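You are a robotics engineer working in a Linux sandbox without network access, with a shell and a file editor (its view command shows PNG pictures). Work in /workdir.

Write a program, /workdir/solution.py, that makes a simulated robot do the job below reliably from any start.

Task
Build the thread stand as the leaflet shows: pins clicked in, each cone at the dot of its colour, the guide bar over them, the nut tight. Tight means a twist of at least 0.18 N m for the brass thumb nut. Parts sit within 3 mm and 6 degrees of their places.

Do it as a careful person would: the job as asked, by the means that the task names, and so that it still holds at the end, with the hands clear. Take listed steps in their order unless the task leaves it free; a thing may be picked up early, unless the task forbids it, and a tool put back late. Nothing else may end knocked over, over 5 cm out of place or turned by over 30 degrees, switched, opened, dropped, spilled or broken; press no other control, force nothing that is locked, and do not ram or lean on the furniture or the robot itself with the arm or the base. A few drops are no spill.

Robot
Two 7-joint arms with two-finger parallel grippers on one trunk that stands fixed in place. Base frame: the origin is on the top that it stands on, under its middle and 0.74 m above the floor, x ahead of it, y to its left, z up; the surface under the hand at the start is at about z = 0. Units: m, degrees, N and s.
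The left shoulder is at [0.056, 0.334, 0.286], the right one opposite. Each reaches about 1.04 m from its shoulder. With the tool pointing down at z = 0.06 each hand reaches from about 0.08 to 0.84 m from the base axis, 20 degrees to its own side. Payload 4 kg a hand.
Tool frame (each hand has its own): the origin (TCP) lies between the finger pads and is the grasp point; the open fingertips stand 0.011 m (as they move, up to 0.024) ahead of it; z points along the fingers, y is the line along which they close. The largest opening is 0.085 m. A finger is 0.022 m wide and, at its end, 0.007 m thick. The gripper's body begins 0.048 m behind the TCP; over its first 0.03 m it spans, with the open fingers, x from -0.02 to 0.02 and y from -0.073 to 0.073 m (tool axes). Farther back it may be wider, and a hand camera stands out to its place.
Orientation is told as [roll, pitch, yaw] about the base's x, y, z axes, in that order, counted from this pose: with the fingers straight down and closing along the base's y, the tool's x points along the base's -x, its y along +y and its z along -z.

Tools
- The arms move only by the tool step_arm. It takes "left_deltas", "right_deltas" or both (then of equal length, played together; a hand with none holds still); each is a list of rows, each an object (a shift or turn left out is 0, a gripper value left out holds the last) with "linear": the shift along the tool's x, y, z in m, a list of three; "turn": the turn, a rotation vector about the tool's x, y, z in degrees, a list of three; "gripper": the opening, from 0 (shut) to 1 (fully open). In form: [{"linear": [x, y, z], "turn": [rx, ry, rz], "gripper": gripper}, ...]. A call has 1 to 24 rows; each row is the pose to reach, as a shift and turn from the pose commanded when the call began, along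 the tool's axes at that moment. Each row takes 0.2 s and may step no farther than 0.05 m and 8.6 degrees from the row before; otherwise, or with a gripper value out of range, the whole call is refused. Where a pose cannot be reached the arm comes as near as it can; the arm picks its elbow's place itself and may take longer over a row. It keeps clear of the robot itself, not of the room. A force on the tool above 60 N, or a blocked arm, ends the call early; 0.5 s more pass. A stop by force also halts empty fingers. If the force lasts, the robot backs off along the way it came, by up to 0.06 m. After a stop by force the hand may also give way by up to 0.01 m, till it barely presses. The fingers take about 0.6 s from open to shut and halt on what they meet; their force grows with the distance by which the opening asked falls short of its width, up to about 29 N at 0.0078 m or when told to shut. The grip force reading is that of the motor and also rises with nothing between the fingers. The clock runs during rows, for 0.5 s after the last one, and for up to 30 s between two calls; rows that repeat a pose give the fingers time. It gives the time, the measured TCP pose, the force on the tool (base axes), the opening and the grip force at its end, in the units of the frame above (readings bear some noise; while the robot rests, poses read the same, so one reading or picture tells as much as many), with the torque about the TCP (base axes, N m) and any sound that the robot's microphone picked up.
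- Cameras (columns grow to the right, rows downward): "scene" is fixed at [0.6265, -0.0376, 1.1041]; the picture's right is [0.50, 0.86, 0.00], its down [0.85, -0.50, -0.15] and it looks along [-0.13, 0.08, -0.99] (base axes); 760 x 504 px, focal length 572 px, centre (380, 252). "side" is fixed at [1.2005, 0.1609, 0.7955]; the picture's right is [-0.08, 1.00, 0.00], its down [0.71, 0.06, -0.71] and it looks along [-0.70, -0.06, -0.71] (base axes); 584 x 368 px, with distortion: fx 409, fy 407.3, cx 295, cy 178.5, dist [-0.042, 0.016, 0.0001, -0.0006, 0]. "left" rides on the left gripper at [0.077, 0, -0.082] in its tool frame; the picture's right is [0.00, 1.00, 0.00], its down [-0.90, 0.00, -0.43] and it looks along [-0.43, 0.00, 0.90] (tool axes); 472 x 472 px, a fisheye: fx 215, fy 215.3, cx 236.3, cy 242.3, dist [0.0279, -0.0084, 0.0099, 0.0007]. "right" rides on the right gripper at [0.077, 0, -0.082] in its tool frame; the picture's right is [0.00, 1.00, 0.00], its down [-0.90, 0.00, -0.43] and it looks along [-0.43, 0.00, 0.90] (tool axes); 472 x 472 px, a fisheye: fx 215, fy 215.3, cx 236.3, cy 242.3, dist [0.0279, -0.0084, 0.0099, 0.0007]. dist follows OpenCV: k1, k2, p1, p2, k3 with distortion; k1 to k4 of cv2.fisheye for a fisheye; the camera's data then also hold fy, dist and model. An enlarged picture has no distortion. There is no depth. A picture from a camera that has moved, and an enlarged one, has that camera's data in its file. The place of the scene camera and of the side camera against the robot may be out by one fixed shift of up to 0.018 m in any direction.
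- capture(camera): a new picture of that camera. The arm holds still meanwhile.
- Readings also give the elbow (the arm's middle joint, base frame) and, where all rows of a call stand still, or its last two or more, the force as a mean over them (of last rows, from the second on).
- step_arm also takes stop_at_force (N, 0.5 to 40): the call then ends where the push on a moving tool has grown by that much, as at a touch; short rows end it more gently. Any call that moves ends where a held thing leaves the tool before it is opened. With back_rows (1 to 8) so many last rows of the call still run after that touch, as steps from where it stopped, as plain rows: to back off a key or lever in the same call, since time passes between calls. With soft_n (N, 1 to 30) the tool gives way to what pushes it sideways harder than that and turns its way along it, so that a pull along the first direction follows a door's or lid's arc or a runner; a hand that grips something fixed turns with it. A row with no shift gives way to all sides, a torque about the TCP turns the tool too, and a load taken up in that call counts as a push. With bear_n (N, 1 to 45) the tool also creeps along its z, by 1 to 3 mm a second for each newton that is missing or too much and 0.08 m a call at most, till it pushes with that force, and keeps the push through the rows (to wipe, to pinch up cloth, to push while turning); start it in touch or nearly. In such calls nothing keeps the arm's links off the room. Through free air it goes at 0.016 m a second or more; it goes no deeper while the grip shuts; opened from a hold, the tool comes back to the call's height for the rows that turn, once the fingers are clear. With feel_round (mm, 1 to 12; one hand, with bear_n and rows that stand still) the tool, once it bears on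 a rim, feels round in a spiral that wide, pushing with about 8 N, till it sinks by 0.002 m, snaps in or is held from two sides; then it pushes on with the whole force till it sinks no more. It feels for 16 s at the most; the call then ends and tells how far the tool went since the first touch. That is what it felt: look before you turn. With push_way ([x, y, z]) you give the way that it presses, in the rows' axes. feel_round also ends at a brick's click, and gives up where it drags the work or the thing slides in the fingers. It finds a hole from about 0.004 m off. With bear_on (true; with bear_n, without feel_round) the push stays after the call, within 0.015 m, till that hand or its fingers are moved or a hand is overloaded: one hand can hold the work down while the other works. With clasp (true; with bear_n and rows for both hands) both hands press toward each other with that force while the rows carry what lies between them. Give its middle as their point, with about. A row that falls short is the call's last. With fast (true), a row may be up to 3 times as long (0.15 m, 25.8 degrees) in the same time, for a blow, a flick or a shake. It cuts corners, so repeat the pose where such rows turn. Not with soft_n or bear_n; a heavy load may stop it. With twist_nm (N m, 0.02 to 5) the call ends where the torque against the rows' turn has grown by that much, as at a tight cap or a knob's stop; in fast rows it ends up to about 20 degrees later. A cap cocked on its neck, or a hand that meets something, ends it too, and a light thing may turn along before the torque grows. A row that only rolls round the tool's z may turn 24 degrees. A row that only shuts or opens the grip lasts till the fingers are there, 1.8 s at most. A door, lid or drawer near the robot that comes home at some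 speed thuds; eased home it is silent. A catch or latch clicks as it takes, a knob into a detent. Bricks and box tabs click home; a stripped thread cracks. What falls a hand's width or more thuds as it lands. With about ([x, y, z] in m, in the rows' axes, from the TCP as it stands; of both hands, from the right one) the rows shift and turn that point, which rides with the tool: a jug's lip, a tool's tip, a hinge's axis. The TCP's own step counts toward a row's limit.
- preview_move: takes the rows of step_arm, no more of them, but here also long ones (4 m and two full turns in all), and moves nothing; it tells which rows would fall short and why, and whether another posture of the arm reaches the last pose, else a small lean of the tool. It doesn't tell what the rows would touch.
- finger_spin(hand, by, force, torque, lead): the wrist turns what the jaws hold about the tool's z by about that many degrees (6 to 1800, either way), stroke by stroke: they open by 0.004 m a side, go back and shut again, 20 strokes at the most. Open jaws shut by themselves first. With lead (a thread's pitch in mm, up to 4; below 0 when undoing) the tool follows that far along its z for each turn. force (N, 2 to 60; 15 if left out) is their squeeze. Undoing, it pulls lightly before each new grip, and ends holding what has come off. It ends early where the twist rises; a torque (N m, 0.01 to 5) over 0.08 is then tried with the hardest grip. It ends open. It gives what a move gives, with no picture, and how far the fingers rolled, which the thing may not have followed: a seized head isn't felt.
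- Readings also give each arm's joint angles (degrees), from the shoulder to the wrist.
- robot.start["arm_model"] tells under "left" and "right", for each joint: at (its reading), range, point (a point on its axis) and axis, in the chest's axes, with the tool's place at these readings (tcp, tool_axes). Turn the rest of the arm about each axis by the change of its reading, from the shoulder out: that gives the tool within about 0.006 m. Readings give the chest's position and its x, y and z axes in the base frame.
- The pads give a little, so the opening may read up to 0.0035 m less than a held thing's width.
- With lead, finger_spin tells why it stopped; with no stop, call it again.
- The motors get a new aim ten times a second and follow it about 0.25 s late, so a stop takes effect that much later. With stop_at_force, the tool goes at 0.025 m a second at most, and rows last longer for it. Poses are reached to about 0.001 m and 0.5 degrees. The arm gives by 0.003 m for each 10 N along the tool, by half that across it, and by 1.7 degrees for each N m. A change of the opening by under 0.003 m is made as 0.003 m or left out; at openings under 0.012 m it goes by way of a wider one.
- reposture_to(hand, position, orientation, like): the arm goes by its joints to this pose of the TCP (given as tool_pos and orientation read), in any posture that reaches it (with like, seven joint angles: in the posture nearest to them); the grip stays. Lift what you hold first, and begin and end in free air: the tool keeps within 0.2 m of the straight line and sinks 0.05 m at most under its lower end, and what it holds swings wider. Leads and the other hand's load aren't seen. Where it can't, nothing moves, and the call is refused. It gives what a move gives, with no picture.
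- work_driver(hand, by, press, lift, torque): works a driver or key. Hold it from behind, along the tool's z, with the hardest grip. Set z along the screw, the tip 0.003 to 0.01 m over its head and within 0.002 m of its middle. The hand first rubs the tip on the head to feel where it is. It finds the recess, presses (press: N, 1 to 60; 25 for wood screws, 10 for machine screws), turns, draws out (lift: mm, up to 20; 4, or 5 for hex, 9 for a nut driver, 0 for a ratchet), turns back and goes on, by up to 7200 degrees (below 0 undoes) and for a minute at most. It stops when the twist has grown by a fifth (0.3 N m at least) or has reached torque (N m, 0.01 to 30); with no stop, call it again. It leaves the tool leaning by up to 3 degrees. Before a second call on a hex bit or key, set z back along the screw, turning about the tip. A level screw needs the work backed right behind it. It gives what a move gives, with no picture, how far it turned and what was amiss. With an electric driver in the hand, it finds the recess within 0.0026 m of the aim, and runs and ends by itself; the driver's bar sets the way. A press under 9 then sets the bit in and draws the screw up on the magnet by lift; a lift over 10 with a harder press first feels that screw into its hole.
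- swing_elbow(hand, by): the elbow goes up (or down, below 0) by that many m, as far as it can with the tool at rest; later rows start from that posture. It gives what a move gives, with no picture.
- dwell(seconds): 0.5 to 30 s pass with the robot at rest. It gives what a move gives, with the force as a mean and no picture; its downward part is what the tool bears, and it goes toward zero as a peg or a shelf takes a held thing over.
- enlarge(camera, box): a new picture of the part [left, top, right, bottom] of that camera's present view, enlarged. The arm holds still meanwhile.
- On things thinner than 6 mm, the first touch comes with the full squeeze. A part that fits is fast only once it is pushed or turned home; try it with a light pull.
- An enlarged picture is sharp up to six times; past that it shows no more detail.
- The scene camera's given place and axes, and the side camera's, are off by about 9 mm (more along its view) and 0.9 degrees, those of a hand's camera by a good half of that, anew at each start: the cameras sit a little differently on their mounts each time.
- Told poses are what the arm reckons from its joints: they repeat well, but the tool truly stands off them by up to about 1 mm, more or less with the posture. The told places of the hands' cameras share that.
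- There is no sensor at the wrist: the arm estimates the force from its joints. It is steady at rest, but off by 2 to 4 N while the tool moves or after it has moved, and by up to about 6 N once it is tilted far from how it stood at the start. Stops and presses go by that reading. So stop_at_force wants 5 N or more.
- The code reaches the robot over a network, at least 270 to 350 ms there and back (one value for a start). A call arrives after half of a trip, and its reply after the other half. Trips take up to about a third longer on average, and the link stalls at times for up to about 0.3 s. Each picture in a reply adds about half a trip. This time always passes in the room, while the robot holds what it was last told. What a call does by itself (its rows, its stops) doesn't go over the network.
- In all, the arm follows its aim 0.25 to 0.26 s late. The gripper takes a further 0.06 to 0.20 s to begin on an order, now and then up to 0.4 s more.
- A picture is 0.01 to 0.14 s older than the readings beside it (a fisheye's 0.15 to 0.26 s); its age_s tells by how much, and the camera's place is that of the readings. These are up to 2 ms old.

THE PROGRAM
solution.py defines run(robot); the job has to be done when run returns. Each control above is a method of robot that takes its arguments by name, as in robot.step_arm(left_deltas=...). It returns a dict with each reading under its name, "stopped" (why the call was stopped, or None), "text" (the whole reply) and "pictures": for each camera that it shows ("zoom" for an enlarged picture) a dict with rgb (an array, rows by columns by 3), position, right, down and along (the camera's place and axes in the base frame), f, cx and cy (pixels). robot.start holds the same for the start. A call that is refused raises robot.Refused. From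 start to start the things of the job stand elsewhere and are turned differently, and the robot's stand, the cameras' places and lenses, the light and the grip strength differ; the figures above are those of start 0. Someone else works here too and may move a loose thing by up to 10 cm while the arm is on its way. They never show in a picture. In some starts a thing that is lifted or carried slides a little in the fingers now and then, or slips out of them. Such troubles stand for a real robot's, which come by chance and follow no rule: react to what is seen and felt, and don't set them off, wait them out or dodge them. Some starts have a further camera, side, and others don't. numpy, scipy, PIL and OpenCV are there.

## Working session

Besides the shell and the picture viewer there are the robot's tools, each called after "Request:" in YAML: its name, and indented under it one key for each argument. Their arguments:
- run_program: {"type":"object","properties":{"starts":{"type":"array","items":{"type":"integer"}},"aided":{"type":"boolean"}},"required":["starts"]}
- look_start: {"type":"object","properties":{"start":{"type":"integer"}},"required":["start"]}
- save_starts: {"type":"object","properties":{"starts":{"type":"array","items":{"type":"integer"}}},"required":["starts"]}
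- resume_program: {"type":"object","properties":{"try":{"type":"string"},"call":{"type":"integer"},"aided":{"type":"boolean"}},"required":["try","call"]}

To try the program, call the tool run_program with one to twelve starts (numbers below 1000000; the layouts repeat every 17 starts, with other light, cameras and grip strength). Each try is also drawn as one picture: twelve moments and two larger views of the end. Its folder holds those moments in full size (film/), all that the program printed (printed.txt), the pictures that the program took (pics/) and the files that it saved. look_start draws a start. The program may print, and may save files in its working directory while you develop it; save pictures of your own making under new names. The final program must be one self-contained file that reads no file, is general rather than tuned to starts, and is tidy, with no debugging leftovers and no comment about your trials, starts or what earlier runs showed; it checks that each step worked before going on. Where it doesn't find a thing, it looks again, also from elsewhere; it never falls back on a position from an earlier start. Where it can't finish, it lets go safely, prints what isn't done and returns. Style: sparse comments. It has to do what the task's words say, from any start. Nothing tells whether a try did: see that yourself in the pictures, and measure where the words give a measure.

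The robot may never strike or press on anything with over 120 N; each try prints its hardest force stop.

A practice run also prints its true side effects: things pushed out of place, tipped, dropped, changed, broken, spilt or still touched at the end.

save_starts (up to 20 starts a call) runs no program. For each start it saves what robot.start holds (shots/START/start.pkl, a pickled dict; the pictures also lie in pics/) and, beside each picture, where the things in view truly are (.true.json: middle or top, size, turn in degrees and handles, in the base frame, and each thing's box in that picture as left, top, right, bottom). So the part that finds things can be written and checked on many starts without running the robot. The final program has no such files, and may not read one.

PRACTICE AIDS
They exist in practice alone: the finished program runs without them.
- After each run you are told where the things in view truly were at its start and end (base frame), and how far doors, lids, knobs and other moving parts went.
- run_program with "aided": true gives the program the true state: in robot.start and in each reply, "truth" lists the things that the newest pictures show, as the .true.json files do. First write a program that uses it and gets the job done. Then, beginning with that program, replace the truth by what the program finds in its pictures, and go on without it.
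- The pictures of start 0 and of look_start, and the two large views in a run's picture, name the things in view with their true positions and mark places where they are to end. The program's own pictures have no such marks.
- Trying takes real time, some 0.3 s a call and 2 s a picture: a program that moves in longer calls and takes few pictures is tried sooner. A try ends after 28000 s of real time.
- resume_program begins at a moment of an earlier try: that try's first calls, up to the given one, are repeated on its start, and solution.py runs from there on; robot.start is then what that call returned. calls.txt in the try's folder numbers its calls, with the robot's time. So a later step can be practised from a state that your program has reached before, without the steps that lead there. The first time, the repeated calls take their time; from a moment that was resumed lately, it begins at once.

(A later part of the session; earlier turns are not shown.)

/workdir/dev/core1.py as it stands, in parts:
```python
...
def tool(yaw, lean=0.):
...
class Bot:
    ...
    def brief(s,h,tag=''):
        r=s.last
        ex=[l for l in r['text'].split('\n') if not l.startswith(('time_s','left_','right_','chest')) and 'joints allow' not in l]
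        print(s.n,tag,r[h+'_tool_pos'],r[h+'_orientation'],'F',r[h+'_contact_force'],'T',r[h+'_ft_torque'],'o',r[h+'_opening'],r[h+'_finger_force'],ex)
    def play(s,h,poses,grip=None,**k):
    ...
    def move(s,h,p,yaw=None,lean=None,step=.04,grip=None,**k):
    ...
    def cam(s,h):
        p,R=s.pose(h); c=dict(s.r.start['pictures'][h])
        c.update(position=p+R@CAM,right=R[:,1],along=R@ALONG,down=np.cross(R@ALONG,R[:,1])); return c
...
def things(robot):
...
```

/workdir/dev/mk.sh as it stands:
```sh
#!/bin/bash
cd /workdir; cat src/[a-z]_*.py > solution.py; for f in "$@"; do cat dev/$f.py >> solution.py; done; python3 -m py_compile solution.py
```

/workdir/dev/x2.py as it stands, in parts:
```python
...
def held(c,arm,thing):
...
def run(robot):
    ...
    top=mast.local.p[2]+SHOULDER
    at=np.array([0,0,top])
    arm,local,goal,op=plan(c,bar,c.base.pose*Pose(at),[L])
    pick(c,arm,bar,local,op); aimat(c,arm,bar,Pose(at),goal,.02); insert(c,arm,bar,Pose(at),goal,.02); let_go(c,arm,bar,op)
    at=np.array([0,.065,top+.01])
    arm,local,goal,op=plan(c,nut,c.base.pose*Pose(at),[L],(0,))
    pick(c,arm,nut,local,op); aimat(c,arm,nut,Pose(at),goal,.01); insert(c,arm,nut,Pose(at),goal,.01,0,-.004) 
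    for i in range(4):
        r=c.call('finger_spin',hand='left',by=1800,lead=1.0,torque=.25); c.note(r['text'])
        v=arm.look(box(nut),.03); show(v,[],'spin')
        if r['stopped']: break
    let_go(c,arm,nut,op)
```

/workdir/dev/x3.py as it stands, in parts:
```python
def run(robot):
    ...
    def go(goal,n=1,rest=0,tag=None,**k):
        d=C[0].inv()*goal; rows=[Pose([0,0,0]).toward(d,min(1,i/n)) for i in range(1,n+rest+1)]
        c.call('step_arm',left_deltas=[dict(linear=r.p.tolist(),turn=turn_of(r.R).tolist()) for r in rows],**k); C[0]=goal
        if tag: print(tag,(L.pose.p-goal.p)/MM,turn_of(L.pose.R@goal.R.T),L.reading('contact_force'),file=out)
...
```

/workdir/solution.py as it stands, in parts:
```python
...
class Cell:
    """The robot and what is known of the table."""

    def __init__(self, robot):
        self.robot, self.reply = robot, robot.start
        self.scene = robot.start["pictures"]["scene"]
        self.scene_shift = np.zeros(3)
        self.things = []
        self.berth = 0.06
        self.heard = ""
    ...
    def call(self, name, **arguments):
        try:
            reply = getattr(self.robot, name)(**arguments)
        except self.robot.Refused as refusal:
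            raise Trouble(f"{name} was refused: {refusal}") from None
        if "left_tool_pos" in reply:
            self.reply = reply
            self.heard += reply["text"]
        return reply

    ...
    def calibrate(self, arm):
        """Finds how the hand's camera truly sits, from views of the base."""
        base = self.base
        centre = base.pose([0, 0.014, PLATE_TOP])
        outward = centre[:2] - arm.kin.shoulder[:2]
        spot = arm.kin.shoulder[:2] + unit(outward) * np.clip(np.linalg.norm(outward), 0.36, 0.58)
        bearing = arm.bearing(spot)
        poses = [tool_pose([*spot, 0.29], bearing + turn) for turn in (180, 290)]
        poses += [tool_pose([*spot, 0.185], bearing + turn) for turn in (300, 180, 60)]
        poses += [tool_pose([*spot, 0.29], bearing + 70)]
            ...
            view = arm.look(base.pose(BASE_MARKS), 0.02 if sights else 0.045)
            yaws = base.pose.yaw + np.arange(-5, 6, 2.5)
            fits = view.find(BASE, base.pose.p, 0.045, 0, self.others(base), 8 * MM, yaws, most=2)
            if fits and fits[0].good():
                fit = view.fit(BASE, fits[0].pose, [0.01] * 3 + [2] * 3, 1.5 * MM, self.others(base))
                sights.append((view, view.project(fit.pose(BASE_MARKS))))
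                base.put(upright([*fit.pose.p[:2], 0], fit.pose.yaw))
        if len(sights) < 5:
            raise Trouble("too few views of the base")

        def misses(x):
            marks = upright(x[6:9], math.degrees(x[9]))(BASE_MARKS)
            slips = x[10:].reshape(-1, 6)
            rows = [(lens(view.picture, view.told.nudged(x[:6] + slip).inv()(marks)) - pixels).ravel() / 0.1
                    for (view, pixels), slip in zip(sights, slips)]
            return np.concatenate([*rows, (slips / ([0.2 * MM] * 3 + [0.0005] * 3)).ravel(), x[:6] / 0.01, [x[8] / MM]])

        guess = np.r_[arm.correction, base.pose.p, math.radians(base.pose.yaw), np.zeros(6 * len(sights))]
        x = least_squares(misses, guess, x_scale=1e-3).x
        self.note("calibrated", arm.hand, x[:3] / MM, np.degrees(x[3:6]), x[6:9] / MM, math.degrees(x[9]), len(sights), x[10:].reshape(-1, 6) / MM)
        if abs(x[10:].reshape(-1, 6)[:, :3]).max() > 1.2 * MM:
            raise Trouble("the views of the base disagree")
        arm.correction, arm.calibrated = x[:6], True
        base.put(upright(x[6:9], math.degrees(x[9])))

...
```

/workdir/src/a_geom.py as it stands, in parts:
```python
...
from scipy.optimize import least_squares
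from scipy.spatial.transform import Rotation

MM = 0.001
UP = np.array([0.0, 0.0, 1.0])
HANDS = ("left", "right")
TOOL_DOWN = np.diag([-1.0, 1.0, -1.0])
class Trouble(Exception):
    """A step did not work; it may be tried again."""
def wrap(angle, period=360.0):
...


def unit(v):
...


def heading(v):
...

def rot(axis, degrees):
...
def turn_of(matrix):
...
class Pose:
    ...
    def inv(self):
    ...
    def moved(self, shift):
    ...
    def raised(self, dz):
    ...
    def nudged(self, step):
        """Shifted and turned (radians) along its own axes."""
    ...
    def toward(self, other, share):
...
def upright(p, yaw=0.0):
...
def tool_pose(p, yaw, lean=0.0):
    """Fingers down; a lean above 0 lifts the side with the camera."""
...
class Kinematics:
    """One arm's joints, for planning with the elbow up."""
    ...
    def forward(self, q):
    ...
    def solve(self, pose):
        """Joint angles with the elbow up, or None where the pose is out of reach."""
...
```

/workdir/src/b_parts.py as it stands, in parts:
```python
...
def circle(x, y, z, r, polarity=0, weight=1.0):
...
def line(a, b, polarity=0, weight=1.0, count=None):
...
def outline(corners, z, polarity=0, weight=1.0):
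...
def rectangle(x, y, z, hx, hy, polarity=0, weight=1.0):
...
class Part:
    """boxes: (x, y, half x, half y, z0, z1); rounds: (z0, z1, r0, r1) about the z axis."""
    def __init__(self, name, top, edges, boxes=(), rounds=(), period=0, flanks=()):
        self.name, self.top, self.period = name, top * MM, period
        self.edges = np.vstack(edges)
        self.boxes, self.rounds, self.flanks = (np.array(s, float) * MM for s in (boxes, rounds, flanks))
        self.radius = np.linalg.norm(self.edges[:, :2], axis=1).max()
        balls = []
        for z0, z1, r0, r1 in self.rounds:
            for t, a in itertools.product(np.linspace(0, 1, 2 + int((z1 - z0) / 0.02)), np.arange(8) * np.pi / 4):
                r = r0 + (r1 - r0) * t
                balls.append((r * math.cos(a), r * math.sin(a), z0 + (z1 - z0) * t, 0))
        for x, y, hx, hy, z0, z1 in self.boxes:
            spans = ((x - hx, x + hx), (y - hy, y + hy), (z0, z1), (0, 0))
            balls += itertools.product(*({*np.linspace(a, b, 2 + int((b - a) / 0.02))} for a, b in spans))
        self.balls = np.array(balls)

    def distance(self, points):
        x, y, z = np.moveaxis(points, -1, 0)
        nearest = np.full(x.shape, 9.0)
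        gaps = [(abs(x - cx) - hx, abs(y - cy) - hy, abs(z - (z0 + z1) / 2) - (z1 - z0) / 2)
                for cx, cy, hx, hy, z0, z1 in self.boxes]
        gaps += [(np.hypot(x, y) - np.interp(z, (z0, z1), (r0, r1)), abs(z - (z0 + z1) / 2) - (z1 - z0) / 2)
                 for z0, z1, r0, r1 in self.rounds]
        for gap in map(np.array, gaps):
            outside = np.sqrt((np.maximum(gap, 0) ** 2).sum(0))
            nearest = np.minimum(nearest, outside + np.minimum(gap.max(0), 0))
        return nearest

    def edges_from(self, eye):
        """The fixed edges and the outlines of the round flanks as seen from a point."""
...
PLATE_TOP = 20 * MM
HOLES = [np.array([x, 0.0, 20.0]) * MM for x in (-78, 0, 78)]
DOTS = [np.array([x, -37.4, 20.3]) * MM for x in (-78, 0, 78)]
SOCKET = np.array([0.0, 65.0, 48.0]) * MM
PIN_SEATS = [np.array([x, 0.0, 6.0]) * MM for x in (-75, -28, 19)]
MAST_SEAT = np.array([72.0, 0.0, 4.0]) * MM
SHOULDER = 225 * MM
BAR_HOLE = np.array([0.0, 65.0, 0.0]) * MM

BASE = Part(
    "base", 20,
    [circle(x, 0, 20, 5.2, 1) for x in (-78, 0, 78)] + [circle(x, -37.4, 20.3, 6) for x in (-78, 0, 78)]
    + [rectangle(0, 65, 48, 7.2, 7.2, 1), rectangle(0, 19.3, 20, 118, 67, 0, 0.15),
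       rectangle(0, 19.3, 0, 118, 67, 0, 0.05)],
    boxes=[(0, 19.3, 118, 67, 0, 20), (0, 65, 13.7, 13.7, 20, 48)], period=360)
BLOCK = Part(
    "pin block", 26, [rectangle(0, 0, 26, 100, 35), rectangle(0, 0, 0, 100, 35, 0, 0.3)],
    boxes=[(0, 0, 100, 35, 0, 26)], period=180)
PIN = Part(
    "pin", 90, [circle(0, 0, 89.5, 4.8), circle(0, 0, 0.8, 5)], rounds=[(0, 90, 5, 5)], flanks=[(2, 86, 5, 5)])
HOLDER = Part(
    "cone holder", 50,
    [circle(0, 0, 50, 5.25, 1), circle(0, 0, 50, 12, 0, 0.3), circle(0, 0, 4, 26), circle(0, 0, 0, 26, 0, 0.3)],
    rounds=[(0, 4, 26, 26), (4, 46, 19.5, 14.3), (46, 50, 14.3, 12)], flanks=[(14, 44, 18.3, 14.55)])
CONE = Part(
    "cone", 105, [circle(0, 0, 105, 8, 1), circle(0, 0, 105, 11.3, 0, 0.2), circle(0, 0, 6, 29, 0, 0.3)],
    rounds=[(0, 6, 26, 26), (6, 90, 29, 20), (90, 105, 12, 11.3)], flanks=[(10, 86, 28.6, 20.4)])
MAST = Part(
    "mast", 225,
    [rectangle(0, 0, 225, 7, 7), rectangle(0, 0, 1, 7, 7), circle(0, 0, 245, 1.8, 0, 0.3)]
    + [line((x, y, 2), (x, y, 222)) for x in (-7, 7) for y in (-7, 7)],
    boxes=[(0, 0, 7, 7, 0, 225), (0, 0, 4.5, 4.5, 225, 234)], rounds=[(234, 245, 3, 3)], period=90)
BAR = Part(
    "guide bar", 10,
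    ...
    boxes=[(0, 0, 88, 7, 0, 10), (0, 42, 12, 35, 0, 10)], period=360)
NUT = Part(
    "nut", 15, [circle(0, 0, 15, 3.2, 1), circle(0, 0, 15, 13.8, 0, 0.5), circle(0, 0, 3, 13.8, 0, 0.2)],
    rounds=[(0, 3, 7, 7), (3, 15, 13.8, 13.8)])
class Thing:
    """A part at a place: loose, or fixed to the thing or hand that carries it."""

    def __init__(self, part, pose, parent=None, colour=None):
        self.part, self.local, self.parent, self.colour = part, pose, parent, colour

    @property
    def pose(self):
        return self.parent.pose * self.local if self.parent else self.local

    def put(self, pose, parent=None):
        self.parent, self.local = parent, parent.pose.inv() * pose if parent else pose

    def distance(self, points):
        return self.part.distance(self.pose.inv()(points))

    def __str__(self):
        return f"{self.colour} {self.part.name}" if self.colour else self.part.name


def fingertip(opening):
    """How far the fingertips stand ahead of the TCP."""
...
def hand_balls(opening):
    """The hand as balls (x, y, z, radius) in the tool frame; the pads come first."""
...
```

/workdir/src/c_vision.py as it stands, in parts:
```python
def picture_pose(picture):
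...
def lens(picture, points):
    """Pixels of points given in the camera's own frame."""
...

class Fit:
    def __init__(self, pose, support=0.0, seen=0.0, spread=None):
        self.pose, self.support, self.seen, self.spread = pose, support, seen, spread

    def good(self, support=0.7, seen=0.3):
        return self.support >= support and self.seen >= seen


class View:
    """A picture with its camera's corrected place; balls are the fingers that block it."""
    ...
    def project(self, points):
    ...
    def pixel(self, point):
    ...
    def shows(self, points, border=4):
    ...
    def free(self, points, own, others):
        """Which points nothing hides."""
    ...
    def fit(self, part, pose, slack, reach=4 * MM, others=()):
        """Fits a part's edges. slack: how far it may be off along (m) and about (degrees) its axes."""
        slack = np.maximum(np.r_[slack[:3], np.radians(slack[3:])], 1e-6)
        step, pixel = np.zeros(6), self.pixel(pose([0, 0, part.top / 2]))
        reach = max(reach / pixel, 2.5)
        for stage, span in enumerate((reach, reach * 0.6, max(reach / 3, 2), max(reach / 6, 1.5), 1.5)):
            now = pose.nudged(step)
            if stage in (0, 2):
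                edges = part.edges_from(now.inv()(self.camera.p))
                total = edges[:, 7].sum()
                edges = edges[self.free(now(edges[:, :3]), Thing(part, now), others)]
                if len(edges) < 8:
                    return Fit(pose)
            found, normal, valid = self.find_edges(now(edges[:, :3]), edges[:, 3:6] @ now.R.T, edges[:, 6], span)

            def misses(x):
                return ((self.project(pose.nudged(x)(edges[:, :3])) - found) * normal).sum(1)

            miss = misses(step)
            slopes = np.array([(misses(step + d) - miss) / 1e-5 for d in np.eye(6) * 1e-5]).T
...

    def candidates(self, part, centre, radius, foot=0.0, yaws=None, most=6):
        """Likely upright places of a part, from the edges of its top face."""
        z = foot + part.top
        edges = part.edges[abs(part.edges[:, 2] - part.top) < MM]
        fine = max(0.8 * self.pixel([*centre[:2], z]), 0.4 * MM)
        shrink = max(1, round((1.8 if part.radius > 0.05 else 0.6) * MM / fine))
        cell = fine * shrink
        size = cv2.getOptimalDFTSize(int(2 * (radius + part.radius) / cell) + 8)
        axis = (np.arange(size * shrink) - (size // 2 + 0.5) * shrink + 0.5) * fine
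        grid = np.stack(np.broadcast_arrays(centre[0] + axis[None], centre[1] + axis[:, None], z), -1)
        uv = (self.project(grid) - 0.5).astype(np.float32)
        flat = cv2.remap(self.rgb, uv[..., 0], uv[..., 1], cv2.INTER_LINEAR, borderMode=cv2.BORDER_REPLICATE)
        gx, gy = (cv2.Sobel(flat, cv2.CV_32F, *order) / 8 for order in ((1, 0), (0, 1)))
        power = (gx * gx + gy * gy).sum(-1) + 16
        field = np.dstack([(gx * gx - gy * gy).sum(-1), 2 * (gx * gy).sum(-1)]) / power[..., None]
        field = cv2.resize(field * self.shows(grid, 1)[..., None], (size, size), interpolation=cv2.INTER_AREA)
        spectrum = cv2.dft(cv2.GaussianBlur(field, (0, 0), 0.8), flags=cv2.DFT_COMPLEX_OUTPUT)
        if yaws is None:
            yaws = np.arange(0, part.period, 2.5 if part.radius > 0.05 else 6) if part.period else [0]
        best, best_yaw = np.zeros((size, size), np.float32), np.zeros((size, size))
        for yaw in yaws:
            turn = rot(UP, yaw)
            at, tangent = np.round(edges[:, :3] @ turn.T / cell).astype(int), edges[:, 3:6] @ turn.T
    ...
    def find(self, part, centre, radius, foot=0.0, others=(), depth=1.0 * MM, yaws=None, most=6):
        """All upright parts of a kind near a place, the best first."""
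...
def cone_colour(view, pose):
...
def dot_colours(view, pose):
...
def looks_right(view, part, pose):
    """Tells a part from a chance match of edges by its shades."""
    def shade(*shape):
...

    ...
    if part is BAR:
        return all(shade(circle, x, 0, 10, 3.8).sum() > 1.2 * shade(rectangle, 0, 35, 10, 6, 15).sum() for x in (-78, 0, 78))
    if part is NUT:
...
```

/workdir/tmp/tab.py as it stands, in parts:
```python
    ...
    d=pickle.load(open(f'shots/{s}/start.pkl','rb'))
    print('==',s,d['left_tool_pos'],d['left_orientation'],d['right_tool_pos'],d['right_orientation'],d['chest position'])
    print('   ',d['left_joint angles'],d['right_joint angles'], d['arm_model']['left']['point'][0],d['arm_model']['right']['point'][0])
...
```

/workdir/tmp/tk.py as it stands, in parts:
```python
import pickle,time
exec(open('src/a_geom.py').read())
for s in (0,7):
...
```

View /workdir/tmp/m.png

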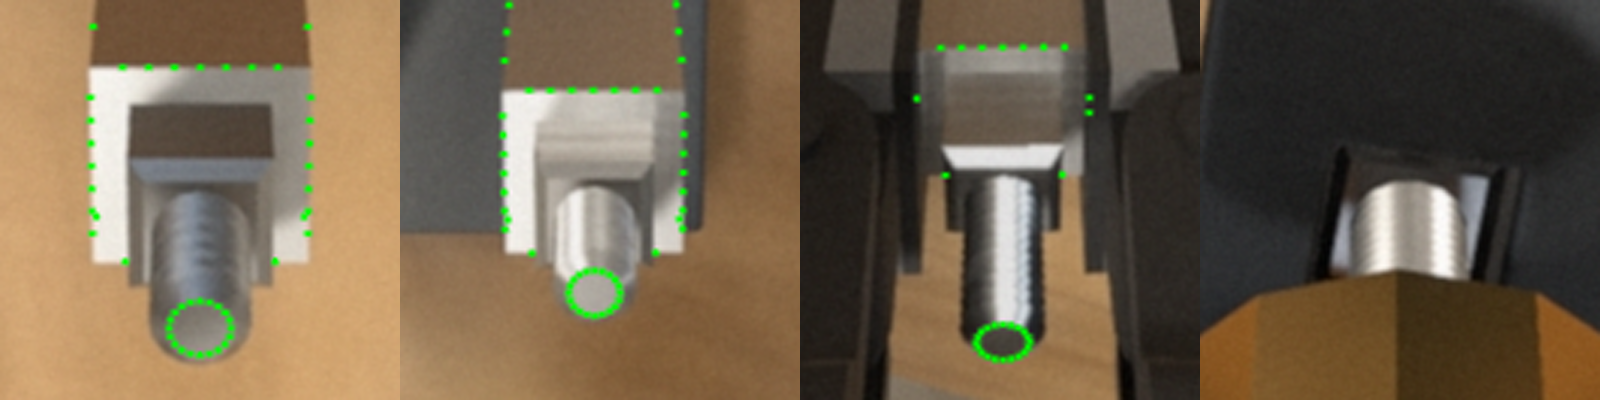

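```bash
cd /workdir && python3 - <<'EOF'
import re
# ---------- geometry
s=open('src/a_geom.py').read()
s=s.replace("from scipy.spatial.transform import Rotation","from scipy.spatial import ConvexHull\nfrom scipy.spatial.transform import Rotation")
open('src/a_geom.py','w').write(s)
# ---------- parts
s=open('src/b_parts.py').read()
s=s.replace("""                balls.append((r * math.cos(a), r * math.sin(a), z0 + (z1 - z0) * t, 0))
""","""                balls.append((r * math.cos(a), r * math.sin(a), z0 + (z1 - z0) * t, 0))
            balls.append((0, 0, z0, 0))
""")
s=s.replace("""        self.balls = np.array(balls)
""","""        self.balls = np.array(balls)
        self.middle = (self.balls.min(0) + self.balls.max(0))[:3] / 2
""")
s=s.replace("""SHOULDER = 225 * MM
BAR_HOLE = np.array([0.0, 65.0, 0.0]) * MM
""","""SHOULDER = 225 * MM
REST_TOP = 14 * MM
""")
s=s.replace('''    "pin", 90, [circle(0, 0, 89.5, 4.8), circle(0, 0, 0.8, 5)], rounds=[(0, 90, 5, 5)], flanks=[(2, 86, 5, 5)])''',
'''    "pin", 90, [circle(0, 0, 90, 4), circle(0, 0, 89, 5), circle(0, 0, 1, 5)],
    rounds=[(0, 89, 5, 5), (89, 90, 5, 4)], flanks=[(2, 86, 5, 5)])''')
a=s.index("BAR = Part("); b=s.index("NUT = Part(")
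s=s[:a]+'''STUD = Part(
    "stud", 245, [circle(0, 0, 245, 1.8), circle(0, 0, 243.8, 3, 0, 0.5), circle(0, 0, 234.3, 3, 0, 0.5)],
    rounds=[(234, 243.8, 3, 3), (243.8, 245, 3, 1.8)], flanks=[(235, 243, 3, 3)])
BAR = Part(
    "guide bar", 10,
    [circle(x, -65, 10.3, r, p) for x in (-78, 0, 78) for r, p in ((5.2, -1), (2.5, 1))]
    + [rectangle(0, 0, 10, 4.7, 4.7, 0, 0.3),
       outline([(-88, -72), (88, -72), (88, -58), (12, -58), (12, 12), (-12, 12), (-12, -58), (-88, -58)], 10, 0, 0.15)],
    boxes=[(0, -65, 88, 7, 0, 10), (0, -23, 12, 35, 0, 10)], period=360)
'''+s[b:]
s=s.replace('''    def distance(self, points):
        return self.part.distance(self.pose.inv()(points))
''','''    @property
    def points(self):
        return self.pose(self.part.balls[:, :3])

    def distance(self, points):
        return self.part.distance(self.pose.inv()(points))
''')
open('src/b_parts.py','w').write(s)
# ---------- vision
s=open('src/c_vision.py').read()
s=s.replace('''                edges = edges[self.free(now(edges[:, :3]), Thing(part, now), others)]
''','''                riders = [Thing(t.part, now * t.local) if getattr(t.parent, "part", None) is part else t for t in others]
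                edges = edges[self.free(now(edges[:, :3]), Thing(part, now), riders)]
''')
s=s.replace('''        gx, gy = (cv2.Sobel(flat, cv2.CV_32F, *order) / 8 for order in ((1, 0), (0, 1)))
        power = (gx * gx + gy * gy).sum(-1) + 16
        field = np.dstack([(gx * gx - gy * gy).sum(-1), 2 * (gx * gy).sum(-1)]) / power[..., None]
        field = cv2.resize(field * self.shows(grid, 1)[..., None], (size, size), interpolation=cv2.INTER_AREA)
''','''        field = cv2.resize(edge_field(flat) * self.shows(grid, 1)[..., None], (size, size), interpolation=cv2.INTER_AREA)
''')
s=s.replace('''class Fit:''','''def edge_field(rgb):
    """The direction of the edges, as unit vectors at twice their angle."""
    gx, gy = (cv2.Sobel(rgb, cv2.CV_32F, *order) / 8 for order in ((1, 0), (0, 1)))
    power = (gx * gx + gy * gy).sum(-1) + 16
    return np.dstack([(gx * gx - gy * gy).sum(-1), 2 * (gx * gy).sum(-1)]) / power[..., None]


class Fit:''')
s=s.replace('''    def candidates(self''','''    def rank(self, edges, shifts, turns, blur):
        """How well the edges match the picture at each of many poses."""
        field = cv2.GaussianBlur(edge_field(self.rgb), (0, 0), blur)
        scores = []
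        for first in range(0, len(shifts), 2000):
            p, R = shifts[first:first + 2000], turns[first:first + 2000]
            points = np.einsum("nij,kj->nki", R, edges[:, :3]) + p[:, None]
            uv = self.project(points)
            tx, ty = np.moveaxis(unit(self.project(points + np.einsum("nij,kj->nki", R, edges[:, 3:6]) * 1e-4) - uv), -1, 0)
            seen = cv2.remap(field, (uv - 0.5).astype(np.float32), None, cv2.INTER_LINEAR)
            scores.append((seen[..., 0] * (ty * ty - tx * tx) - seen[..., 1] * 2 * tx * ty) @ edges[:, 7])
        return np.concatenate(scores) / edges[:, 7].sum()

    def best_of(self, part, poses, slack, others=(), most=5):
        """Fits a part from the likeliest of many poses around the first."""
        edges = part.edges_from(poses[0].inv()(self.camera.p))
        edges = edges[self.free(poses[0](edges[:, :3]), Thing(part, poses[0]), others)]
        if len(edges) < 8:
            return Fit(poses[0])
        blur = max(1.0, 0.5 * MM / self.pixel(poses[0](part.middle)))
        scores = self.rank(edges, np.array([p.p for p in poses]), np.array([p.R for p in poses]), blur)
        starts = []
        for i in np.argsort(-scores)[:200]:
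            if len(starts) < most and all(apart(part, poses[i], other) > 2.5 * MM for other in starts):
                starts.append(poses[i])
        return max((self.fit(part, pose, slack, 1.5 * MM, others) for pose in starts), key=lambda f: f.support)

    def candidates(self''')
s=s.replace("shade(circle, x, 0, 10, 3.8).sum() > 1.2 * shade(rectangle, 0, 35, 10, 6, 15).sum()","shade(circle, x, -65, 10, 3.8).sum() > 1.2 * shade(rectangle, 0, -30, 10, 6, 15).sum()")
s=s.replace("step, pixel = np.zeros(6), self.pixel(pose([0, 0, part.top / 2]))","step, pixel = np.zeros(6), self.pixel(pose(part.middle))")
s=s.replace("def edge_field(",'''def apart(part, a, b):
    """How far a part moves at most from one pose to the other."""
    return np.linalg.norm(a(part.balls[:, :3]) - b(part.balls[:, :3]), axis=1).max()


def edge_field(''')
open('src/c_vision.py','w').write(s)
EOF
cat > src/d_arm.py <<'EOF'


FULL_OPEN = 0.085
TRUNK_RADIUS = 0.06


def split(pose):
    """Yaw and lean of a tool pose."""
    return heading(pose.R[:, 1]) - 90, math.degrees(math.atan2(pose.R[2, 0], -pose.R[2, 2]))


class Arm:
    def __init__(self, cell, hand):
        self.cell, self.hand = cell, hand
        self.kin = Kinematics(cell.reply, hand)
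        self.wide = View(cell.reply["pictures"][hand])
        self.mounts = [self.pose.inv() * self.wide.told]
        self.mount = self.mounts[0]
        self.correction = np.zeros(6)
        self.calibrated = False
        self.held = None
        self.commanded, self.agreed = self.pose, 1

    def reading(self, name):
        return np.array(self.cell.reply[f"{self.hand}_{name}"], float)

    @property
    def pose(self):
        turn = Rotation.from_euler("xyz", self.reading("orientation"), degrees=True)
        return Pose(self.reading("tool_pos"), turn.as_matrix() @ TOOL_DOWN)

    @property
    def opening(self):
        return float(np.clip(self.reading("opening"), 0, FULL_OPEN))

    def bearing(self, point):
        return heading(np.array(point[:2]) - self.kin.shoulder[:2])

    def balls(self, pose=None, fingers_only=False):
        balls = hand_balls(self.opening)
        balls = balls[balls[:, 2] > -0.08] if fingers_only else balls
        balls[:, :3] = (pose or self.pose)(balls[:, :3])
        return balls

    def clearance(self, poses, opening=None, skip=(), load=True):
        """For each pose, the least distance of the hand and its load from anything else."""
        balls = hand_balls(self.opening if opening is None else opening)
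        if self.held and load:
            carried = self.held.part.balls.copy()
            carried[:, :3] = self.held.local(carried[:, :3])
            balls = np.vstack([balls, carried])
        points = np.array([pose(balls[:, :3]) for pose in poses])
        gaps = np.minimum(points[..., 2], np.hypot(points[..., 0], points[..., 1]) - TRUNK_RADIUS)
        gaps = np.minimum(gaps, self.cell.unknown_distance(points))
        low, high = points.min((0, 1)) - 0.1, points.max((0, 1)) + 0.1
        for thing in self.cell.things:
            at, size = thing.pose.p, max(thing.part.radius, thing.part.top)
            if thing is not self.held and thing not in skip and (at > low - size).all() and (at < high + size).all():
                gaps = np.minimum(gaps, thing.distance(points))
        for other in self.cell.arms:
            if other is not self and np.linalg.norm(points[:, 0] - other.pose.p, axis=1).min() < 0.45:
                for *centre, radius in other.balls():
                    gaps = np.minimum(gaps, np.linalg.norm(points - centre, axis=-1) - radius)
        return (gaps - balls[:, 3]).min(1)

    def margin(self, pose):
        return self.kin.margin(self.kin.solve(pose))

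    def track(self, asked=None):
        """Rows count from the commanded pose, about which the readings scatter."""
        shift, turn = self.pose.gap(asked) if asked else (1, 0)
        self.agreed = min(self.agreed + 1, 4) if shift < 1.4 * MM and turn < 1 else 1
        self.commanded = (asked or self.pose).toward(self.pose, 1 / self.agreed)

    def act(self, name, **arguments):
        reply = self.cell.call(name, hand=self.hand, **arguments)
        self.track()
        return reply

    def play(self, poses, opening=None, **options):
        """Runs through the poses, a row each; True unless the robot stopped it."""
        for first in range(0, len(poses), 24):
            batch = poses[first:first + 24]
            steps = [self.commanded.inv() * pose for pose in batch]
            rows = [{"linear": step.p.round(6).tolist(), "turn": turn_of(step.R).round(4).tolist()} for step in steps]
            if opening is not None:
                rows[0]["gripper"] = float(np.clip(opening / FULL_OPEN, 0, 1))
            stopped = self.cell.call("step_arm", **{f"{self.hand}_deltas": rows}, **options)["stopped"]
            if any(any(row["linear"] + row["turn"]) for row in rows) or options:
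                self.track(None if stopped or "bear_n" in options else batch[-1])
            if stopped:
                return False
        return True

    def slide(self, goal, step=0.02, **options):
        """A straight move."""
        start = self.commanded
        shift, turn = start.gap(goal)
        count = max(1, math.ceil(shift / step), math.ceil(turn / 7))
        return self.play([start.toward(goal, k / count) for k in range(1, count + 1)], **options)

    def reach(self, goal, step=0.02):
        """A straight move through free air, repeated if it falls short."""
        for _ in range(3):
            if self.slide(goal, step) and self.pose.gap(goal)[0] < 1.4 * MM and self.pose.gap(goal)[1] < 1:
                return
        raise Trouble(f"the {self.hand} arm did not get there")

    def bear(self, force, rows=5, **options):
        down = self.commanded.R.T @ -UP
        return self.play([self.commanded] * rows, bear_n=force, push_way=down.tolist(), **options)

    def grip(self, opening):
        self.play([self.commanded] * 2, opening)

    def route(self, goal, height, pull):
        """Up, across and down; pull draws the high part toward the middle of the arm's reach."""
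        start = self.commanded
        (yaw0, lean0), (yaw1, lean1) = split(start), split(goal)
        yaw0 += 360 * math.floor((self.bearing(start.p) - yaw0) / 360 + 1)
        yaw1 += 360 * math.floor((self.bearing(goal.p) - yaw1) / 360 + 1)
        corners = [np.r_[start.p, yaw0, lean0], np.r_[goal.p, yaw1, lean1]]
        if height:
            above = [np.r_[c[:2], max(c[2], height), c[3:]] for c in corners]
            for corner in above:
                outward = corner[:2] - self.kin.shoulder[:2]
                corner[:2] -= unit(outward) * pull * np.sign(np.linalg.norm(outward) - 0.45)
            corners[1:1] = above
        corners = np.array(corners)
        legs = np.diff(corners, axis=0)
        rows = np.maximum(np.linalg.norm(legs[:, :3], axis=1) / (0.03 if self.held else 0.042),
                          np.hypot(legs[:, 3], legs[:, 4]) / 7.5)
        marks = np.r_[0, np.cumsum(rows + 1e-6)]
        ramp = np.r_[0.3, 0.65, np.ones(max(0, math.ceil(marks[-1] - 1.9))), 0.65, 0.3]
        at = np.cumsum(ramp) / ramp.sum() * marks[-1]
        path = np.array([np.interp(at, marks, column) for column in corners.T]).T
        return [tool_pose(row[:3], row[3], row[4]) for row in path[:-1]] + [goal]

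    def travel(self, goal, opening=None):
        """Goes through free air by the lowest clear route."""
        wide = max(self.opening, opening or 0)
        ends = self.clearance([self.pose, goal], wide)
        low = min(self.pose.p[2], goal.p[2])
        best = None
        for pull, height in itertools.product((0, 0.05, 0.1), [0, *np.arange(low + 0.03, 0.56, 0.03)]):
            path = self.route(goal, height, pull)
            way = np.array([[np.linalg.norm(pose.p - end.p) for end in (self.pose, goal)] for pose in path])
            wanted = np.minimum(self.cell.berth, (ends - 2 * MM + 0.12 * np.maximum(way - 0.03, 0)).min(1))
            lack = (wanted - self.clearance(path, wide)).max()
            if (best is None or lack < best[0]) and min(map(self.margin, path)) >= min(2, self.margin(self.pose) - 1):
                best = lack, path
                if lack <= 0:
                    break
        if best is None or best[0] > 0.6 * self.cell.berth:
            raise Trouble(f"the {self.hand} arm has no clear route")
        if not self.play(best[1] + [goal], opening):
            raise Trouble(f"the {self.hand} arm was stopped on its way")
        self.raise_elbow()
        if self.pose.gap(goal)[0] > 0.03 or self.pose.gap(goal)[1] > 15:
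            raise Trouble(f"the {self.hand} arm did not get there")
        if self.agreed == 1:
            self.reach(goal)

    def raise_elbow(self):
        """Returns the elbow to the top, which the plans assume."""
        joints = self.kin.solve(self.pose)
        if joints is not None and np.linalg.norm(self.kin.forward(joints)[1][3] - self.reading("elbow")) > 0.06:
            self.act("swing_elbow", by=0.3)

    @property
    def park_pose(self):
        bearing = 55 * np.sign(self.kin.shoulder[1])
        return tool_pose([*(self.kin.shoulder + rot(UP, bearing) @ [0.4, 0, 0])[:2], 0.44], bearing + 180)

    def park(self):
        goal = self.park_pose
        if self.pose.gap(goal)[0] < 0.02:
            return
        if self.pose.p[2] < 0.4:
            outward = self.pose.p[:2] - self.kin.shoulder[:2]
            spot = self.kin.shoulder[:2] + unit(outward) * np.clip(np.linalg.norm(outward), 0.3, 0.55)
            bearing = self.bearing(spot)
            self.travel(tool_pose([*spot, 0.42], bearing + np.clip((split(self.pose)[0] - bearing) % 360, 30, 330)))
        orientation = Rotation.from_matrix(goal.R @ TOOL_DOWN).as_euler("xyz", degrees=True)
        self.act("reposture_to", position=goal.p.tolist(), orientation=orientation.tolist(),
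                 like=self.kin.solve(goal).tolist())

    def preview(self, pose):
        """The view that the camera would have from a tool pose, without its picture."""
        self.wide.camera, self.wide.balls = (pose * self.mount).nudged(self.correction), self.balls(pose, True)
        return self.wide

    def look(self, points, border=0.012):
        """An enlarged picture of these points from the hand's camera."""
        wide, points = self.preview(self.pose), np.atleast_2d(points)
        pad = wide.picture["f"] * border / np.linalg.norm(points - wide.camera.p, axis=1).min()
        picture = self.cell.enlarge(self.hand, wide, wide.project(points), pad)
        if len(self.mounts) < 30:
            self.mounts.append(self.pose.inv() * picture_pose(picture))
            turns = Rotation.from_matrix([m.R for m in self.mounts])
            self.mount = Pose(np.median([m.p for m in self.mounts], axis=0), turns.mean().as_matrix())
        view = View(picture, self.correction, wide.balls)
        view.tool = view.told * self.mount.inv()
        return view

    def aim(self, point, distance, yaw, lean):
        """The tool pose from which the camera looks straight at a point."""
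        pose = tool_pose(point, yaw, lean)
        return pose.moved(-pose.R @ self.mount([0, 0, distance]))
EOF
cat > src/e_cell.py <<'EOF'


KIT = {BASE: 1, BAR: 1, CONE: 4, HOLDER: 3, BLOCK: 1, NUT: 1}
BASE_MARKS = np.array([*HOLES, *DOTS, SOCKET])
SCENE_TILES = ((0.45, 0.12), (0.25, -0.1), (0.68, 0.34), (0.25, 0.25), (0.6, -0.1), (0.55, 0.5), (0.8, 0.1))
SWEEP = ((0.45, 0.15), (0.25, 0.25), (0.45, 0.4), (0.7, 0.5), (0.7, 0.25), (0.55, -0.05), (0.3, -0.2), (0.2, 0.0))


class Cell:
    """The robot and what is known of the table."""

    def __init__(self, robot):
        self.robot, self.reply = robot, robot.start
        self.scene = View(robot.start["pictures"]["scene"])
        self.things, self.ground, self.fence = [], [], None
        self.berth = 0.06
        self.heard = ""
        self.dot_votes = []
        self.arms = [Arm(self, hand) for hand in HANDS]

    def call(self, name, **arguments):
        try:
            reply = getattr(self.robot, name)(**arguments)
        except self.robot.Refused as refusal:
            raise Trouble(f"{name} was refused: {refusal}") from None
        if "left_tool_pos" in reply:
            self.reply = reply
            self.heard += "".join(line for line in reply["text"].splitlines() if line.startswith("heard"))
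        return reply

    def enlarge(self, camera, wide, pixels, pad):
        size = np.array(wide.rgb.shape[1::-1])
        low, high = pixels.min(0) - pad, pixels.max(0) + pad
        half = np.minimum(size * max(((high - low) / size).max(), 1 / 6), size) / 2
        middle = np.clip((low + high) / 2, half, size - half)
        box = np.r_[middle - half, middle + half].round().astype(int).tolist()
        return self.call("enlarge", camera=camera, box=box)["pictures"]["zoom"]

    def all(self, part):
        return [thing for thing in self.things if thing.part is part]

    @property
    def base(self):
        return self.all(BASE)[0]

    def others(self, thing):
        return [other for other in self.things if other is not thing]

    def note_ground(self):
        self.ground += [thing.pose(thing.part.middle)[:2] for thing in self.things]
        self.ground += [mark[:2] for base in self.all(BASE) for mark in base.pose(BASE_MARKS)]
        self.fence = ConvexHull(self.ground, qhull_options="QJ").equations if len(self.ground) > 3 else None

    def unknown_distance(self, points):
        """Beyond the ground that the kit stands on, something as tall as the leaflet may be in the way."""
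        if self.fence is None:
            return points[..., 2] - 0.27
        beyond = (points[..., :2] @ self.fence[:, :2].T + self.fence[:, 2]).max(-1)
        return np.maximum(points[..., 2] - 0.27, 0.87 * (0.06 + 0.55 * points[..., 2] - beyond))

    def lift_hands(self):
        rises = {arm: arm.pose.R.T @ UP * max(0, 0.42 - arm.pose.p[2]) for arm in self.arms}
        self.call("step_arm", **{f"{arm.hand}_deltas": [{"linear": (rise * k / 10).tolist()} for k in range(1, 11)]
                                 for arm, rise in rises.items()})
        for arm in self.arms:
            arm.track()
            arm.park()

    def make_way(self, arm):
        for other in self.arms:
            if other is not arm:
                other.park()

    def scene_view(self, centre, radius):
        scene = self.scene
        picture = self.enlarge("scene", scene, scene.project([centre]), radius / scene.pixel(centre))
        return View(picture, np.r_[(scene.told.inv() * scene.camera).p, 0, 0, 0])

    def hand_view(self, centre, radius, arms):
        """A look down on a place from well above; None where no arm gets there."""
        options = [(arm, arm.aim(centre, 0.46, arm.bearing(centre) + turn, lean))
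                   for arm in arms for turn in range(30, 360, 50) for lean in (22, 0, -12)]
        options = [(min(arm.margin(pose), 25) + 20 * arm.calibrated + split(pose)[1] / 3, arm, pose) for arm, pose in options
                   if arm.margin(pose) > 5 and arm.clearance([pose], FULL_OPEN)[0] > 0.03]
        if not options:
            return None
        _, arm, pose = max(options, key=lambda option: option[0])
        self.make_way(arm)
        arm.travel(pose, None if arm.held else FULL_OPEN)
        return arm.look(centre, radius)

    def views(self, near=None):
        """Looks from ever more places; gives the view and the middle and radius of what it covers."""
        busy = [arm for arm in self.arms if arm.held]
        if near is not None:
            near = np.r_[near[:2], 0.03]
            yield self.scene_view(near, 0.2), near, 0.16
            view = self.hand_view(near, 0.2, busy or self.arms)
            if view:
                yield view, near, 0.18
        for arm in self.arms:
            if not arm.held:
                arm.park()
        for x, y in SCENE_TILES:
            yield self.scene_view(np.r_[x, y, 0.03], 0.24), np.r_[x, y, 0.03], 0.36
        for x, y in SWEEP:
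            view = self.hand_view(np.r_[x, y, 0.03], 0.22, busy or self.arms)
            if view:
                yield view, np.r_[x, y, 0.03], 0.26

    def spot(self, view, part, centre, radius, known, foot=None):
        """Upright parts of a kind in a view, other than the known things."""
        if foot is None:
            foot = REST_TOP if part is BAR else 0.0
        found = []
        for fit in view.find(part, centre, radius, foot, known, 0.01 if part.radius > 0.05 else 3 * MM, most=8):
            apart_from = [thing for thing in known + found if getattr(thing.parent, "part", None) is not part]
            taken = any(thing.distance(fit.pose(part.middle)) < 0.008 for thing in apart_from)
            if fit.good(0.72, 0.35) and not taken and looks_right(view, part, fit.pose):
                found.append(Thing(part, upright([*fit.pose.p[:2], foot], fit.pose.yaw)))
                found[-1].colour = cone_colour(view, fit.pose) if part is CONE else None
        return found

    def survey(self):
        """Finds the kit."""
        for view, centre, radius in self.views():
            for part, count in KIT.items():
                lacking = count - len(self.all(part))
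                found = self.spot(view, part, centre, radius, self.things)[:lacking] if lacking else []
                self.things += found
                if found and part is BLOCK:
                    self.things += [Thing(PIN, Pose(seat), found[0]) for seat in PIN_SEATS]
                    self.things += [Thing(MAST, Pose(MAST_SEAT), found[0])]
                    self.orient(view, found[0])
            self.note_ground()
            if all(len(self.all(part)) == count for part, count in KIT.items()):
                return

    def orient(self, view, block):
        """Tells the two ends of the block apart by what stands in it."""
        def support(pose):
            block.put(pose)
            riders = [thing for thing in self.things if thing.parent is block]
            slack = [2 * MM, 2 * MM, MM, 0.5, 0.5, 0]
            return sum(view.fit(t.part, t.pose, slack, 3 * MM, self.others(t)).support for t in riders)

        block.put(max([block.pose, block.pose * upright([0, 0, 0], 180)], key=support))

    def seek(self, thing):
        """Finds a thing that is no longer where it was."""
        for view, centre, radius in self.views(thing.pose.p):
            for found in self.spot(view, thing.part, centre, radius, self.others(thing)):
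                if found.colour == thing.colour:
                    thing.put(found.pose)
                    if thing.part is BLOCK:
                        self.orient(view, thing)
                    return self.note_ground()
        raise Trouble(f"the {thing} is nowhere to be seen")

    def refind(self, arm, thing):
        """Finds a loose thing close to where it was, from where the hand is."""
        part, was = thing.part, thing.pose
        view = arm.look(thing.points, 0.025)
        yaws = was.yaw + np.arange(-7.5, 8, 2.5) if part.period else None
        for fit in view.find(part, was.p, 0.025, was.p[2], self.others(thing), yaws=yaws, most=3):
            if fit.good(0.65, 0.25) and (part is BASE or looks_right(view, part, fit.pose)):
                thing.put(upright([*fit.pose.p[:2], was.p[2]], fit.pose.yaw if part.period else was.yaw))
                if part is CONE:
                    thing.colour = cone_colour(view, fit.pose)
                return True
        return False

    def calibrate(self, arm):
        """Finds how the hand's camera truly sits, from views of the base."""
        base, first = self.base, self.base.pose
        centre = base.pose([0, 0.014, PLATE_TOP])
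        outward = centre[:2] - arm.kin.shoulder[:2]
        spot = arm.kin.shoulder[:2] + unit(outward) * np.clip(np.linalg.norm(outward), 0.36, 0.58)
        bearing = arm.bearing(spot)
        poses = [tool_pose([*spot, 0.29], bearing + turn) for turn in (180, 290)]
        poses += [tool_pose([*spot, 0.185], bearing + turn) for turn in (300, 180, 60)]
        poses += [tool_pose([*spot, 0.29], bearing + 70)]
        poses += [arm.aim(centre + rot(UP, bearing) @ [along, 0, 0], 0.33, bearing + turn, 22)
                  for along, turn in ((-0.06, 110), (0.07, 150))]
        sights = []
        for pose in poses:
            lifted = [pose.raised(rise) for rise in (0, 0.04, 0.08, 0.14)]
            lifted = [pose for pose in lifted if arm.margin(pose) > 4 and arm.clearance([pose], FULL_OPEN)[0] > 0.03]
            if not lifted:
                continue
            arm.travel(lifted[0], FULL_OPEN)
            view = arm.look(base.pose(BASE_MARKS), 0.02 if sights else 0.045)
            yaws = base.pose.yaw + np.arange(-5, 6, 2.5)
            fits = view.find(BASE, base.pose.p, 0.045, 0, self.others(base), 8 * MM, yaws, most=2)
            if fits and fits[0].good():
                fit = view.fit(BASE, fits[0].pose, [0.01] * 3 + [2] * 3, 1.5 * MM, self.others(base))
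                sights.append((view, view.project(fit.pose(BASE_MARKS))))
                base.put(upright([*fit.pose.p[:2], 0], fit.pose.yaw))
                if view.free(fit.pose(DOTS), base, self.others(base)).all():
                    self.dot_votes.append(tuple(dot_colours(view, fit.pose)))
        if len(sights) < 5:
            self.seek(base)
            raise Trouble("too few views of the base")

        def misses(x):
            marks = upright(x[6:9], math.degrees(x[9]))(BASE_MARKS)
            slips = x[10:].reshape(-1, 6)
            rows = [(lens(view.picture, view.told.nudged(x[:6] + slip).inv()(marks)) - pixels).ravel() / 0.1
                    for (view, pixels), slip in zip(sights, slips)]
            return np.concatenate([*rows, (slips / ([0.2 * MM] * 3 + [0.0005] * 3)).ravel(), x[:6] / 0.01, [x[8] / MM]])

        guess = np.r_[arm.correction, base.pose.p, math.radians(base.pose.yaw), np.zeros(6 * len(sights))]
        x = least_squares(misses, guess, x_scale=1e-3).x
        if abs(x[10:].reshape(-1, 6)[:, :3]).max() > 1.2 * MM:
            raise Trouble("the views of the base disagree")
        base.put(upright(x[6:9], math.degrees(x[9])))
        if not any(other.calibrated for other in self.arms):
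            shift = np.r_[(base.pose.p - first.p)[:2], 0]
            self.scene.camera = self.scene.camera.moved(shift)
            for thing in self.others(base):
                if thing.parent is None:
                    thing.put(thing.pose.moved(shift))
        arm.correction, arm.calibrated, self.berth = x[:6], True, 0.035
EOF
cat > src/f_job.py <<'EOF'


class Way:
    """How a part is handled, in mm: where the TCP holds it, its width there, how deep it enters."""

    def __init__(self, grip, width, entry, spins=range(0, 360, 20), leans=(0, -12, 12, -25, 25, -35, 35)):
        self.grip, self.width, self.entry = np.array(grip) * MM, width * MM, entry * MM
        self.spins, self.leans = spins, leans
        self.opening = self.width + 22 * MM


WAYS = {
    PIN: Way((0, 0, 78), 10, 14),
    HOLDER: Way((0, 0, 38), 36, 76),
    CONE: Way((0, 0, 88), 44, 70.5),
    MAST: Way((0, 0, 218), 14, 28, range(0, 360, 90)),
    BAR: Way((0, -30, 22), 24, 20, (90, 270)),
    NUT: Way((0, 0, 26), 28, 10, leans=(0,)),
}
HOVER = 0.08
PECKS = np.array([(0, 0), (0, 0), (1, 0), (-1, 0), (0, 1), (0, -1), (1.8, 0), (-1.8, 0)]) * MM
TIGHT = 0.27


class Step:
    """A part and its seat on a host; the offset is in the host's frame."""

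    def __init__(self, thing, host, offset, base):
        self.thing, self.host, self.offset, self.base = thing, host, np.array(offset), base
        self.way = WAYS[thing.part]

    @property
    def seat(self):
        return upright(self.host.pose(self.offset), self.base.pose.yaw)

    @property
    def mouth(self):
        return upright(self.host.pose(self.offset + UP * self.way.entry), self.base.pose.yaw)

    def spins(self):
        return range(0, 360, self.thing.part.period or 20)


class Job:
    def __init__(self, robot):
        self.cell = Cell(robot)
        self.arm = self.cell.arms[0]
        self.shunned = []
        self.done = []

    def merit(self, arm, poses, opening, rise, skip=()):
        """How good tool poses are for joint room and clearance; below 0 where they won't do."""
        margin = np.array([min(arm.margin(pose), arm.margin(pose.raised(rise))) for pose in poses])
        gap = arm.clearance(poses, opening, skip, load=False)
        shunned = np.array([sum(who is arm and pose.gap(bad)[0] < 0.05 and pose.gap(bad)[1] < 30
                                for who, bad in self.shunned) for pose in poses])
        merit = 100 + np.minimum(margin, 35) + np.minimum(gap, 0.02) * 1000 - 25 * shunned
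        return np.where((margin > 3) & (gap > 0.5 * MM), merit, -999)

    def plan(self, step):
        """The arm and its pose on the part that suit both the taking and the setting."""
        thing, way, options = step.thing, step.way, []
        for arm, lean in itertools.product(self.cell.arms, way.leans):
            holds = [tool_pose(way.grip, spin, lean) for spin in way.spins]
            take = self.merit(arm, [thing.pose * hold for hold in holds], way.opening, HOVER, [thing])
            put = self.merit(arm, [step.seat * hold for hold in holds], way.opening, way.entry + 0.03, [thing])
            merit = take + (put if thing.part is BAR else put.max()) - 1.2 * abs(lean) + 25 * arm.calibrated
            options.append((merit.max() + 10 * (arm is self.arm), arm, holds[merit.argmax()]))
        merit, arm, hold = max(options, key=lambda option: option[0])
        if merit < 0:
            raise Trouble(f"the {thing} is out of reach")
        return arm, hold

    def ready(self, arm):
        self.cell.make_way(arm)
        self.arm = arm
        if not arm.calibrated:
            self.cell.calibrate(arm)

    def sight(self, thing):
        """Finds the thing from above it; False if it is gone."""
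        arm, cell = self.arm, self.cell
        if not cell.refind(arm, thing.parent or thing):
            return False
        if thing.parent:
            fit = arm.look(thing.points).fit(thing.part, thing.pose, [2 * MM, 2 * MM, 0.5 * MM, 1, 1, 1], 3 * MM,
                                             cell.others(thing))
            if not fit.good(0.6, 0.2):
                return False
            thing.put(fit.pose, thing.parent)
        return True

    def fetch(self, step):
        thing, way, colour = step.thing, step.way, step.thing.colour
        for _ in range(5):
            arm, hold = self.plan(step)
            self.ready(arm)
            expected = thing.pose
            arm.travel((expected * hold).raised(HOVER), way.opening)
            if not self.sight(thing):
                self.cell.seek(thing.parent or thing)
            elif apart(thing.part, expected, thing.pose) < 0.015:
                break
        else:
            raise Trouble(f"the {thing} could not be made out")
        if thing.colour != colour:
            raise Trouble(f"this is no {colour} cone")
        grasp = thing.pose * hold
        arm.reach(grasp.raised(HOVER - 0.015))
        if not arm.slide(grasp, 5 * MM, stop_at_force=10):
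            raise Trouble(f"the hand met something on its way down to the {thing}")
        fit = arm.look(thing.points).fit(thing.part, thing.pose, [MM, MM, 0.4 * MM, 0.5, 0.5, 1], 2 * MM, self.cell.others(thing))
        if not fit.good(0.45, 0.1):
            raise Trouble(f"the {thing} is not between the fingers")
        arm.grip(0)
        if not -0.006 < arm.opening - way.width < 0.004:
            raise Trouble(f"the fingers did not close on the {thing}")
        thing.put(fit.pose, arm)
        thing.local.p[1] -= thing.local(way.grip * [1, 1, 0.5])[1]
        arm.held = thing
        self.lift()

    def lift(self):
        """Draws the held part straight up until it is clear."""
        arm = self.arm
        poses = [arm.commanded.raised(rise) for rise in np.arange(0.03, 0.125, 0.01)]
        clear = [pose for pose in poses if min(t.distance(pose(arm.held.local(arm.held.part.balls[:, :3]))).min()
                                               for t in self.cell.others(arm.held)) > 0.008]
        if not arm.slide((clear or poses)[0], 0.01):
            raise Trouble(f"the {arm.held} was not lifted")

    def gauge(self):
        """Measures how the part lies in the hand."""
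        arm, thing = self.arm, self.arm.held
        view = arm.look(thing.points, 0.015)
        slack = [MM, MM, MM, 1.5, 1.5, 1 if thing.part.period else 0]
        stay = view.fit(thing.part, view.tool * thing.local, slack, 2 * MM)
        pads = Pose([0, 0, 0.015])
        slides = [Pose(np.array([x, 0, z]) * MM, rot((0, 1, 0), turn)) for turn in sorted(np.arange(-15, 16, 1.5), key=abs)
                  for x in sorted(range(-6, 7), key=abs) for z in sorted(range(-12, 17), key=abs)]
        before, after = view.tool * pads, pads.inv() * thing.local
        slid = view.best_of(thing.part, [before * slide * after for slide in slides], slack)
        fit = slid if slid.support > stay.support + 0.08 else stay
        if not fit.good(0.5, 0.2):
            raise Trouble(f"the {thing} can't be made out in the hand")
        thing.local = view.tool.inv() * fit.pose

    def vantage(self, step):
        """A pose beside the seat from which the camera sees it, and the spin of the part for it."""
        arm, thing, cell = self.arm, step.thing, self.cell
        goals = [step.mouth * upright([0, 0, 0], spin) * thing.local.inv() for spin in step.spins()]
        drop = step.seat.p - step.mouth.p
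        merits = self.merit(arm, [goal.moved(drop) for goal in goals], step.way.opening, step.way.entry + 0.03)
        if merits.max() < 0:
            raise Trouble(f"the seat of the {thing} is out of reach")
        marks = np.vstack([cell.base.pose(BASE.edges[::5, :3]), step.mouth(circle(0, 0, 1, 6)[::3, :3])])
        weights = np.r_[BASE.edges[::5, 7] / BASE.edges[::5, 7].sum(), np.full(10, 0.1)]
        options = []
        for i in np.argsort(-merits)[:8]:
            back, side = rot(UP, split(goals[i])[0])[:, :2].T
            size = min(thing.part.radius, 0.03) + 0.008
            for shift in (back * size, side * (size + 0.01), -side * (size + 0.01), -back * 0.08):
                pose = goals[i].moved(shift).raised(0.025)
                if merits[i] > 0 and arm.margin(pose) > 3 and arm.clearance([pose])[0] > 0.008:
                    blocking = cell.others(thing) + [Thing(thing.part, pose * thing.local)]
                    seen = arm.preview(pose).free(marks, cell.base, [t for t in blocking if t is not cell.base]) @ weights
                    options.append((merits[i] + 25 * seen - 100 * np.linalg.norm(shift), pose, step.spins()[i]))
        if not options:
            raise Trouble(f"there is no room over the seat of the {thing}")
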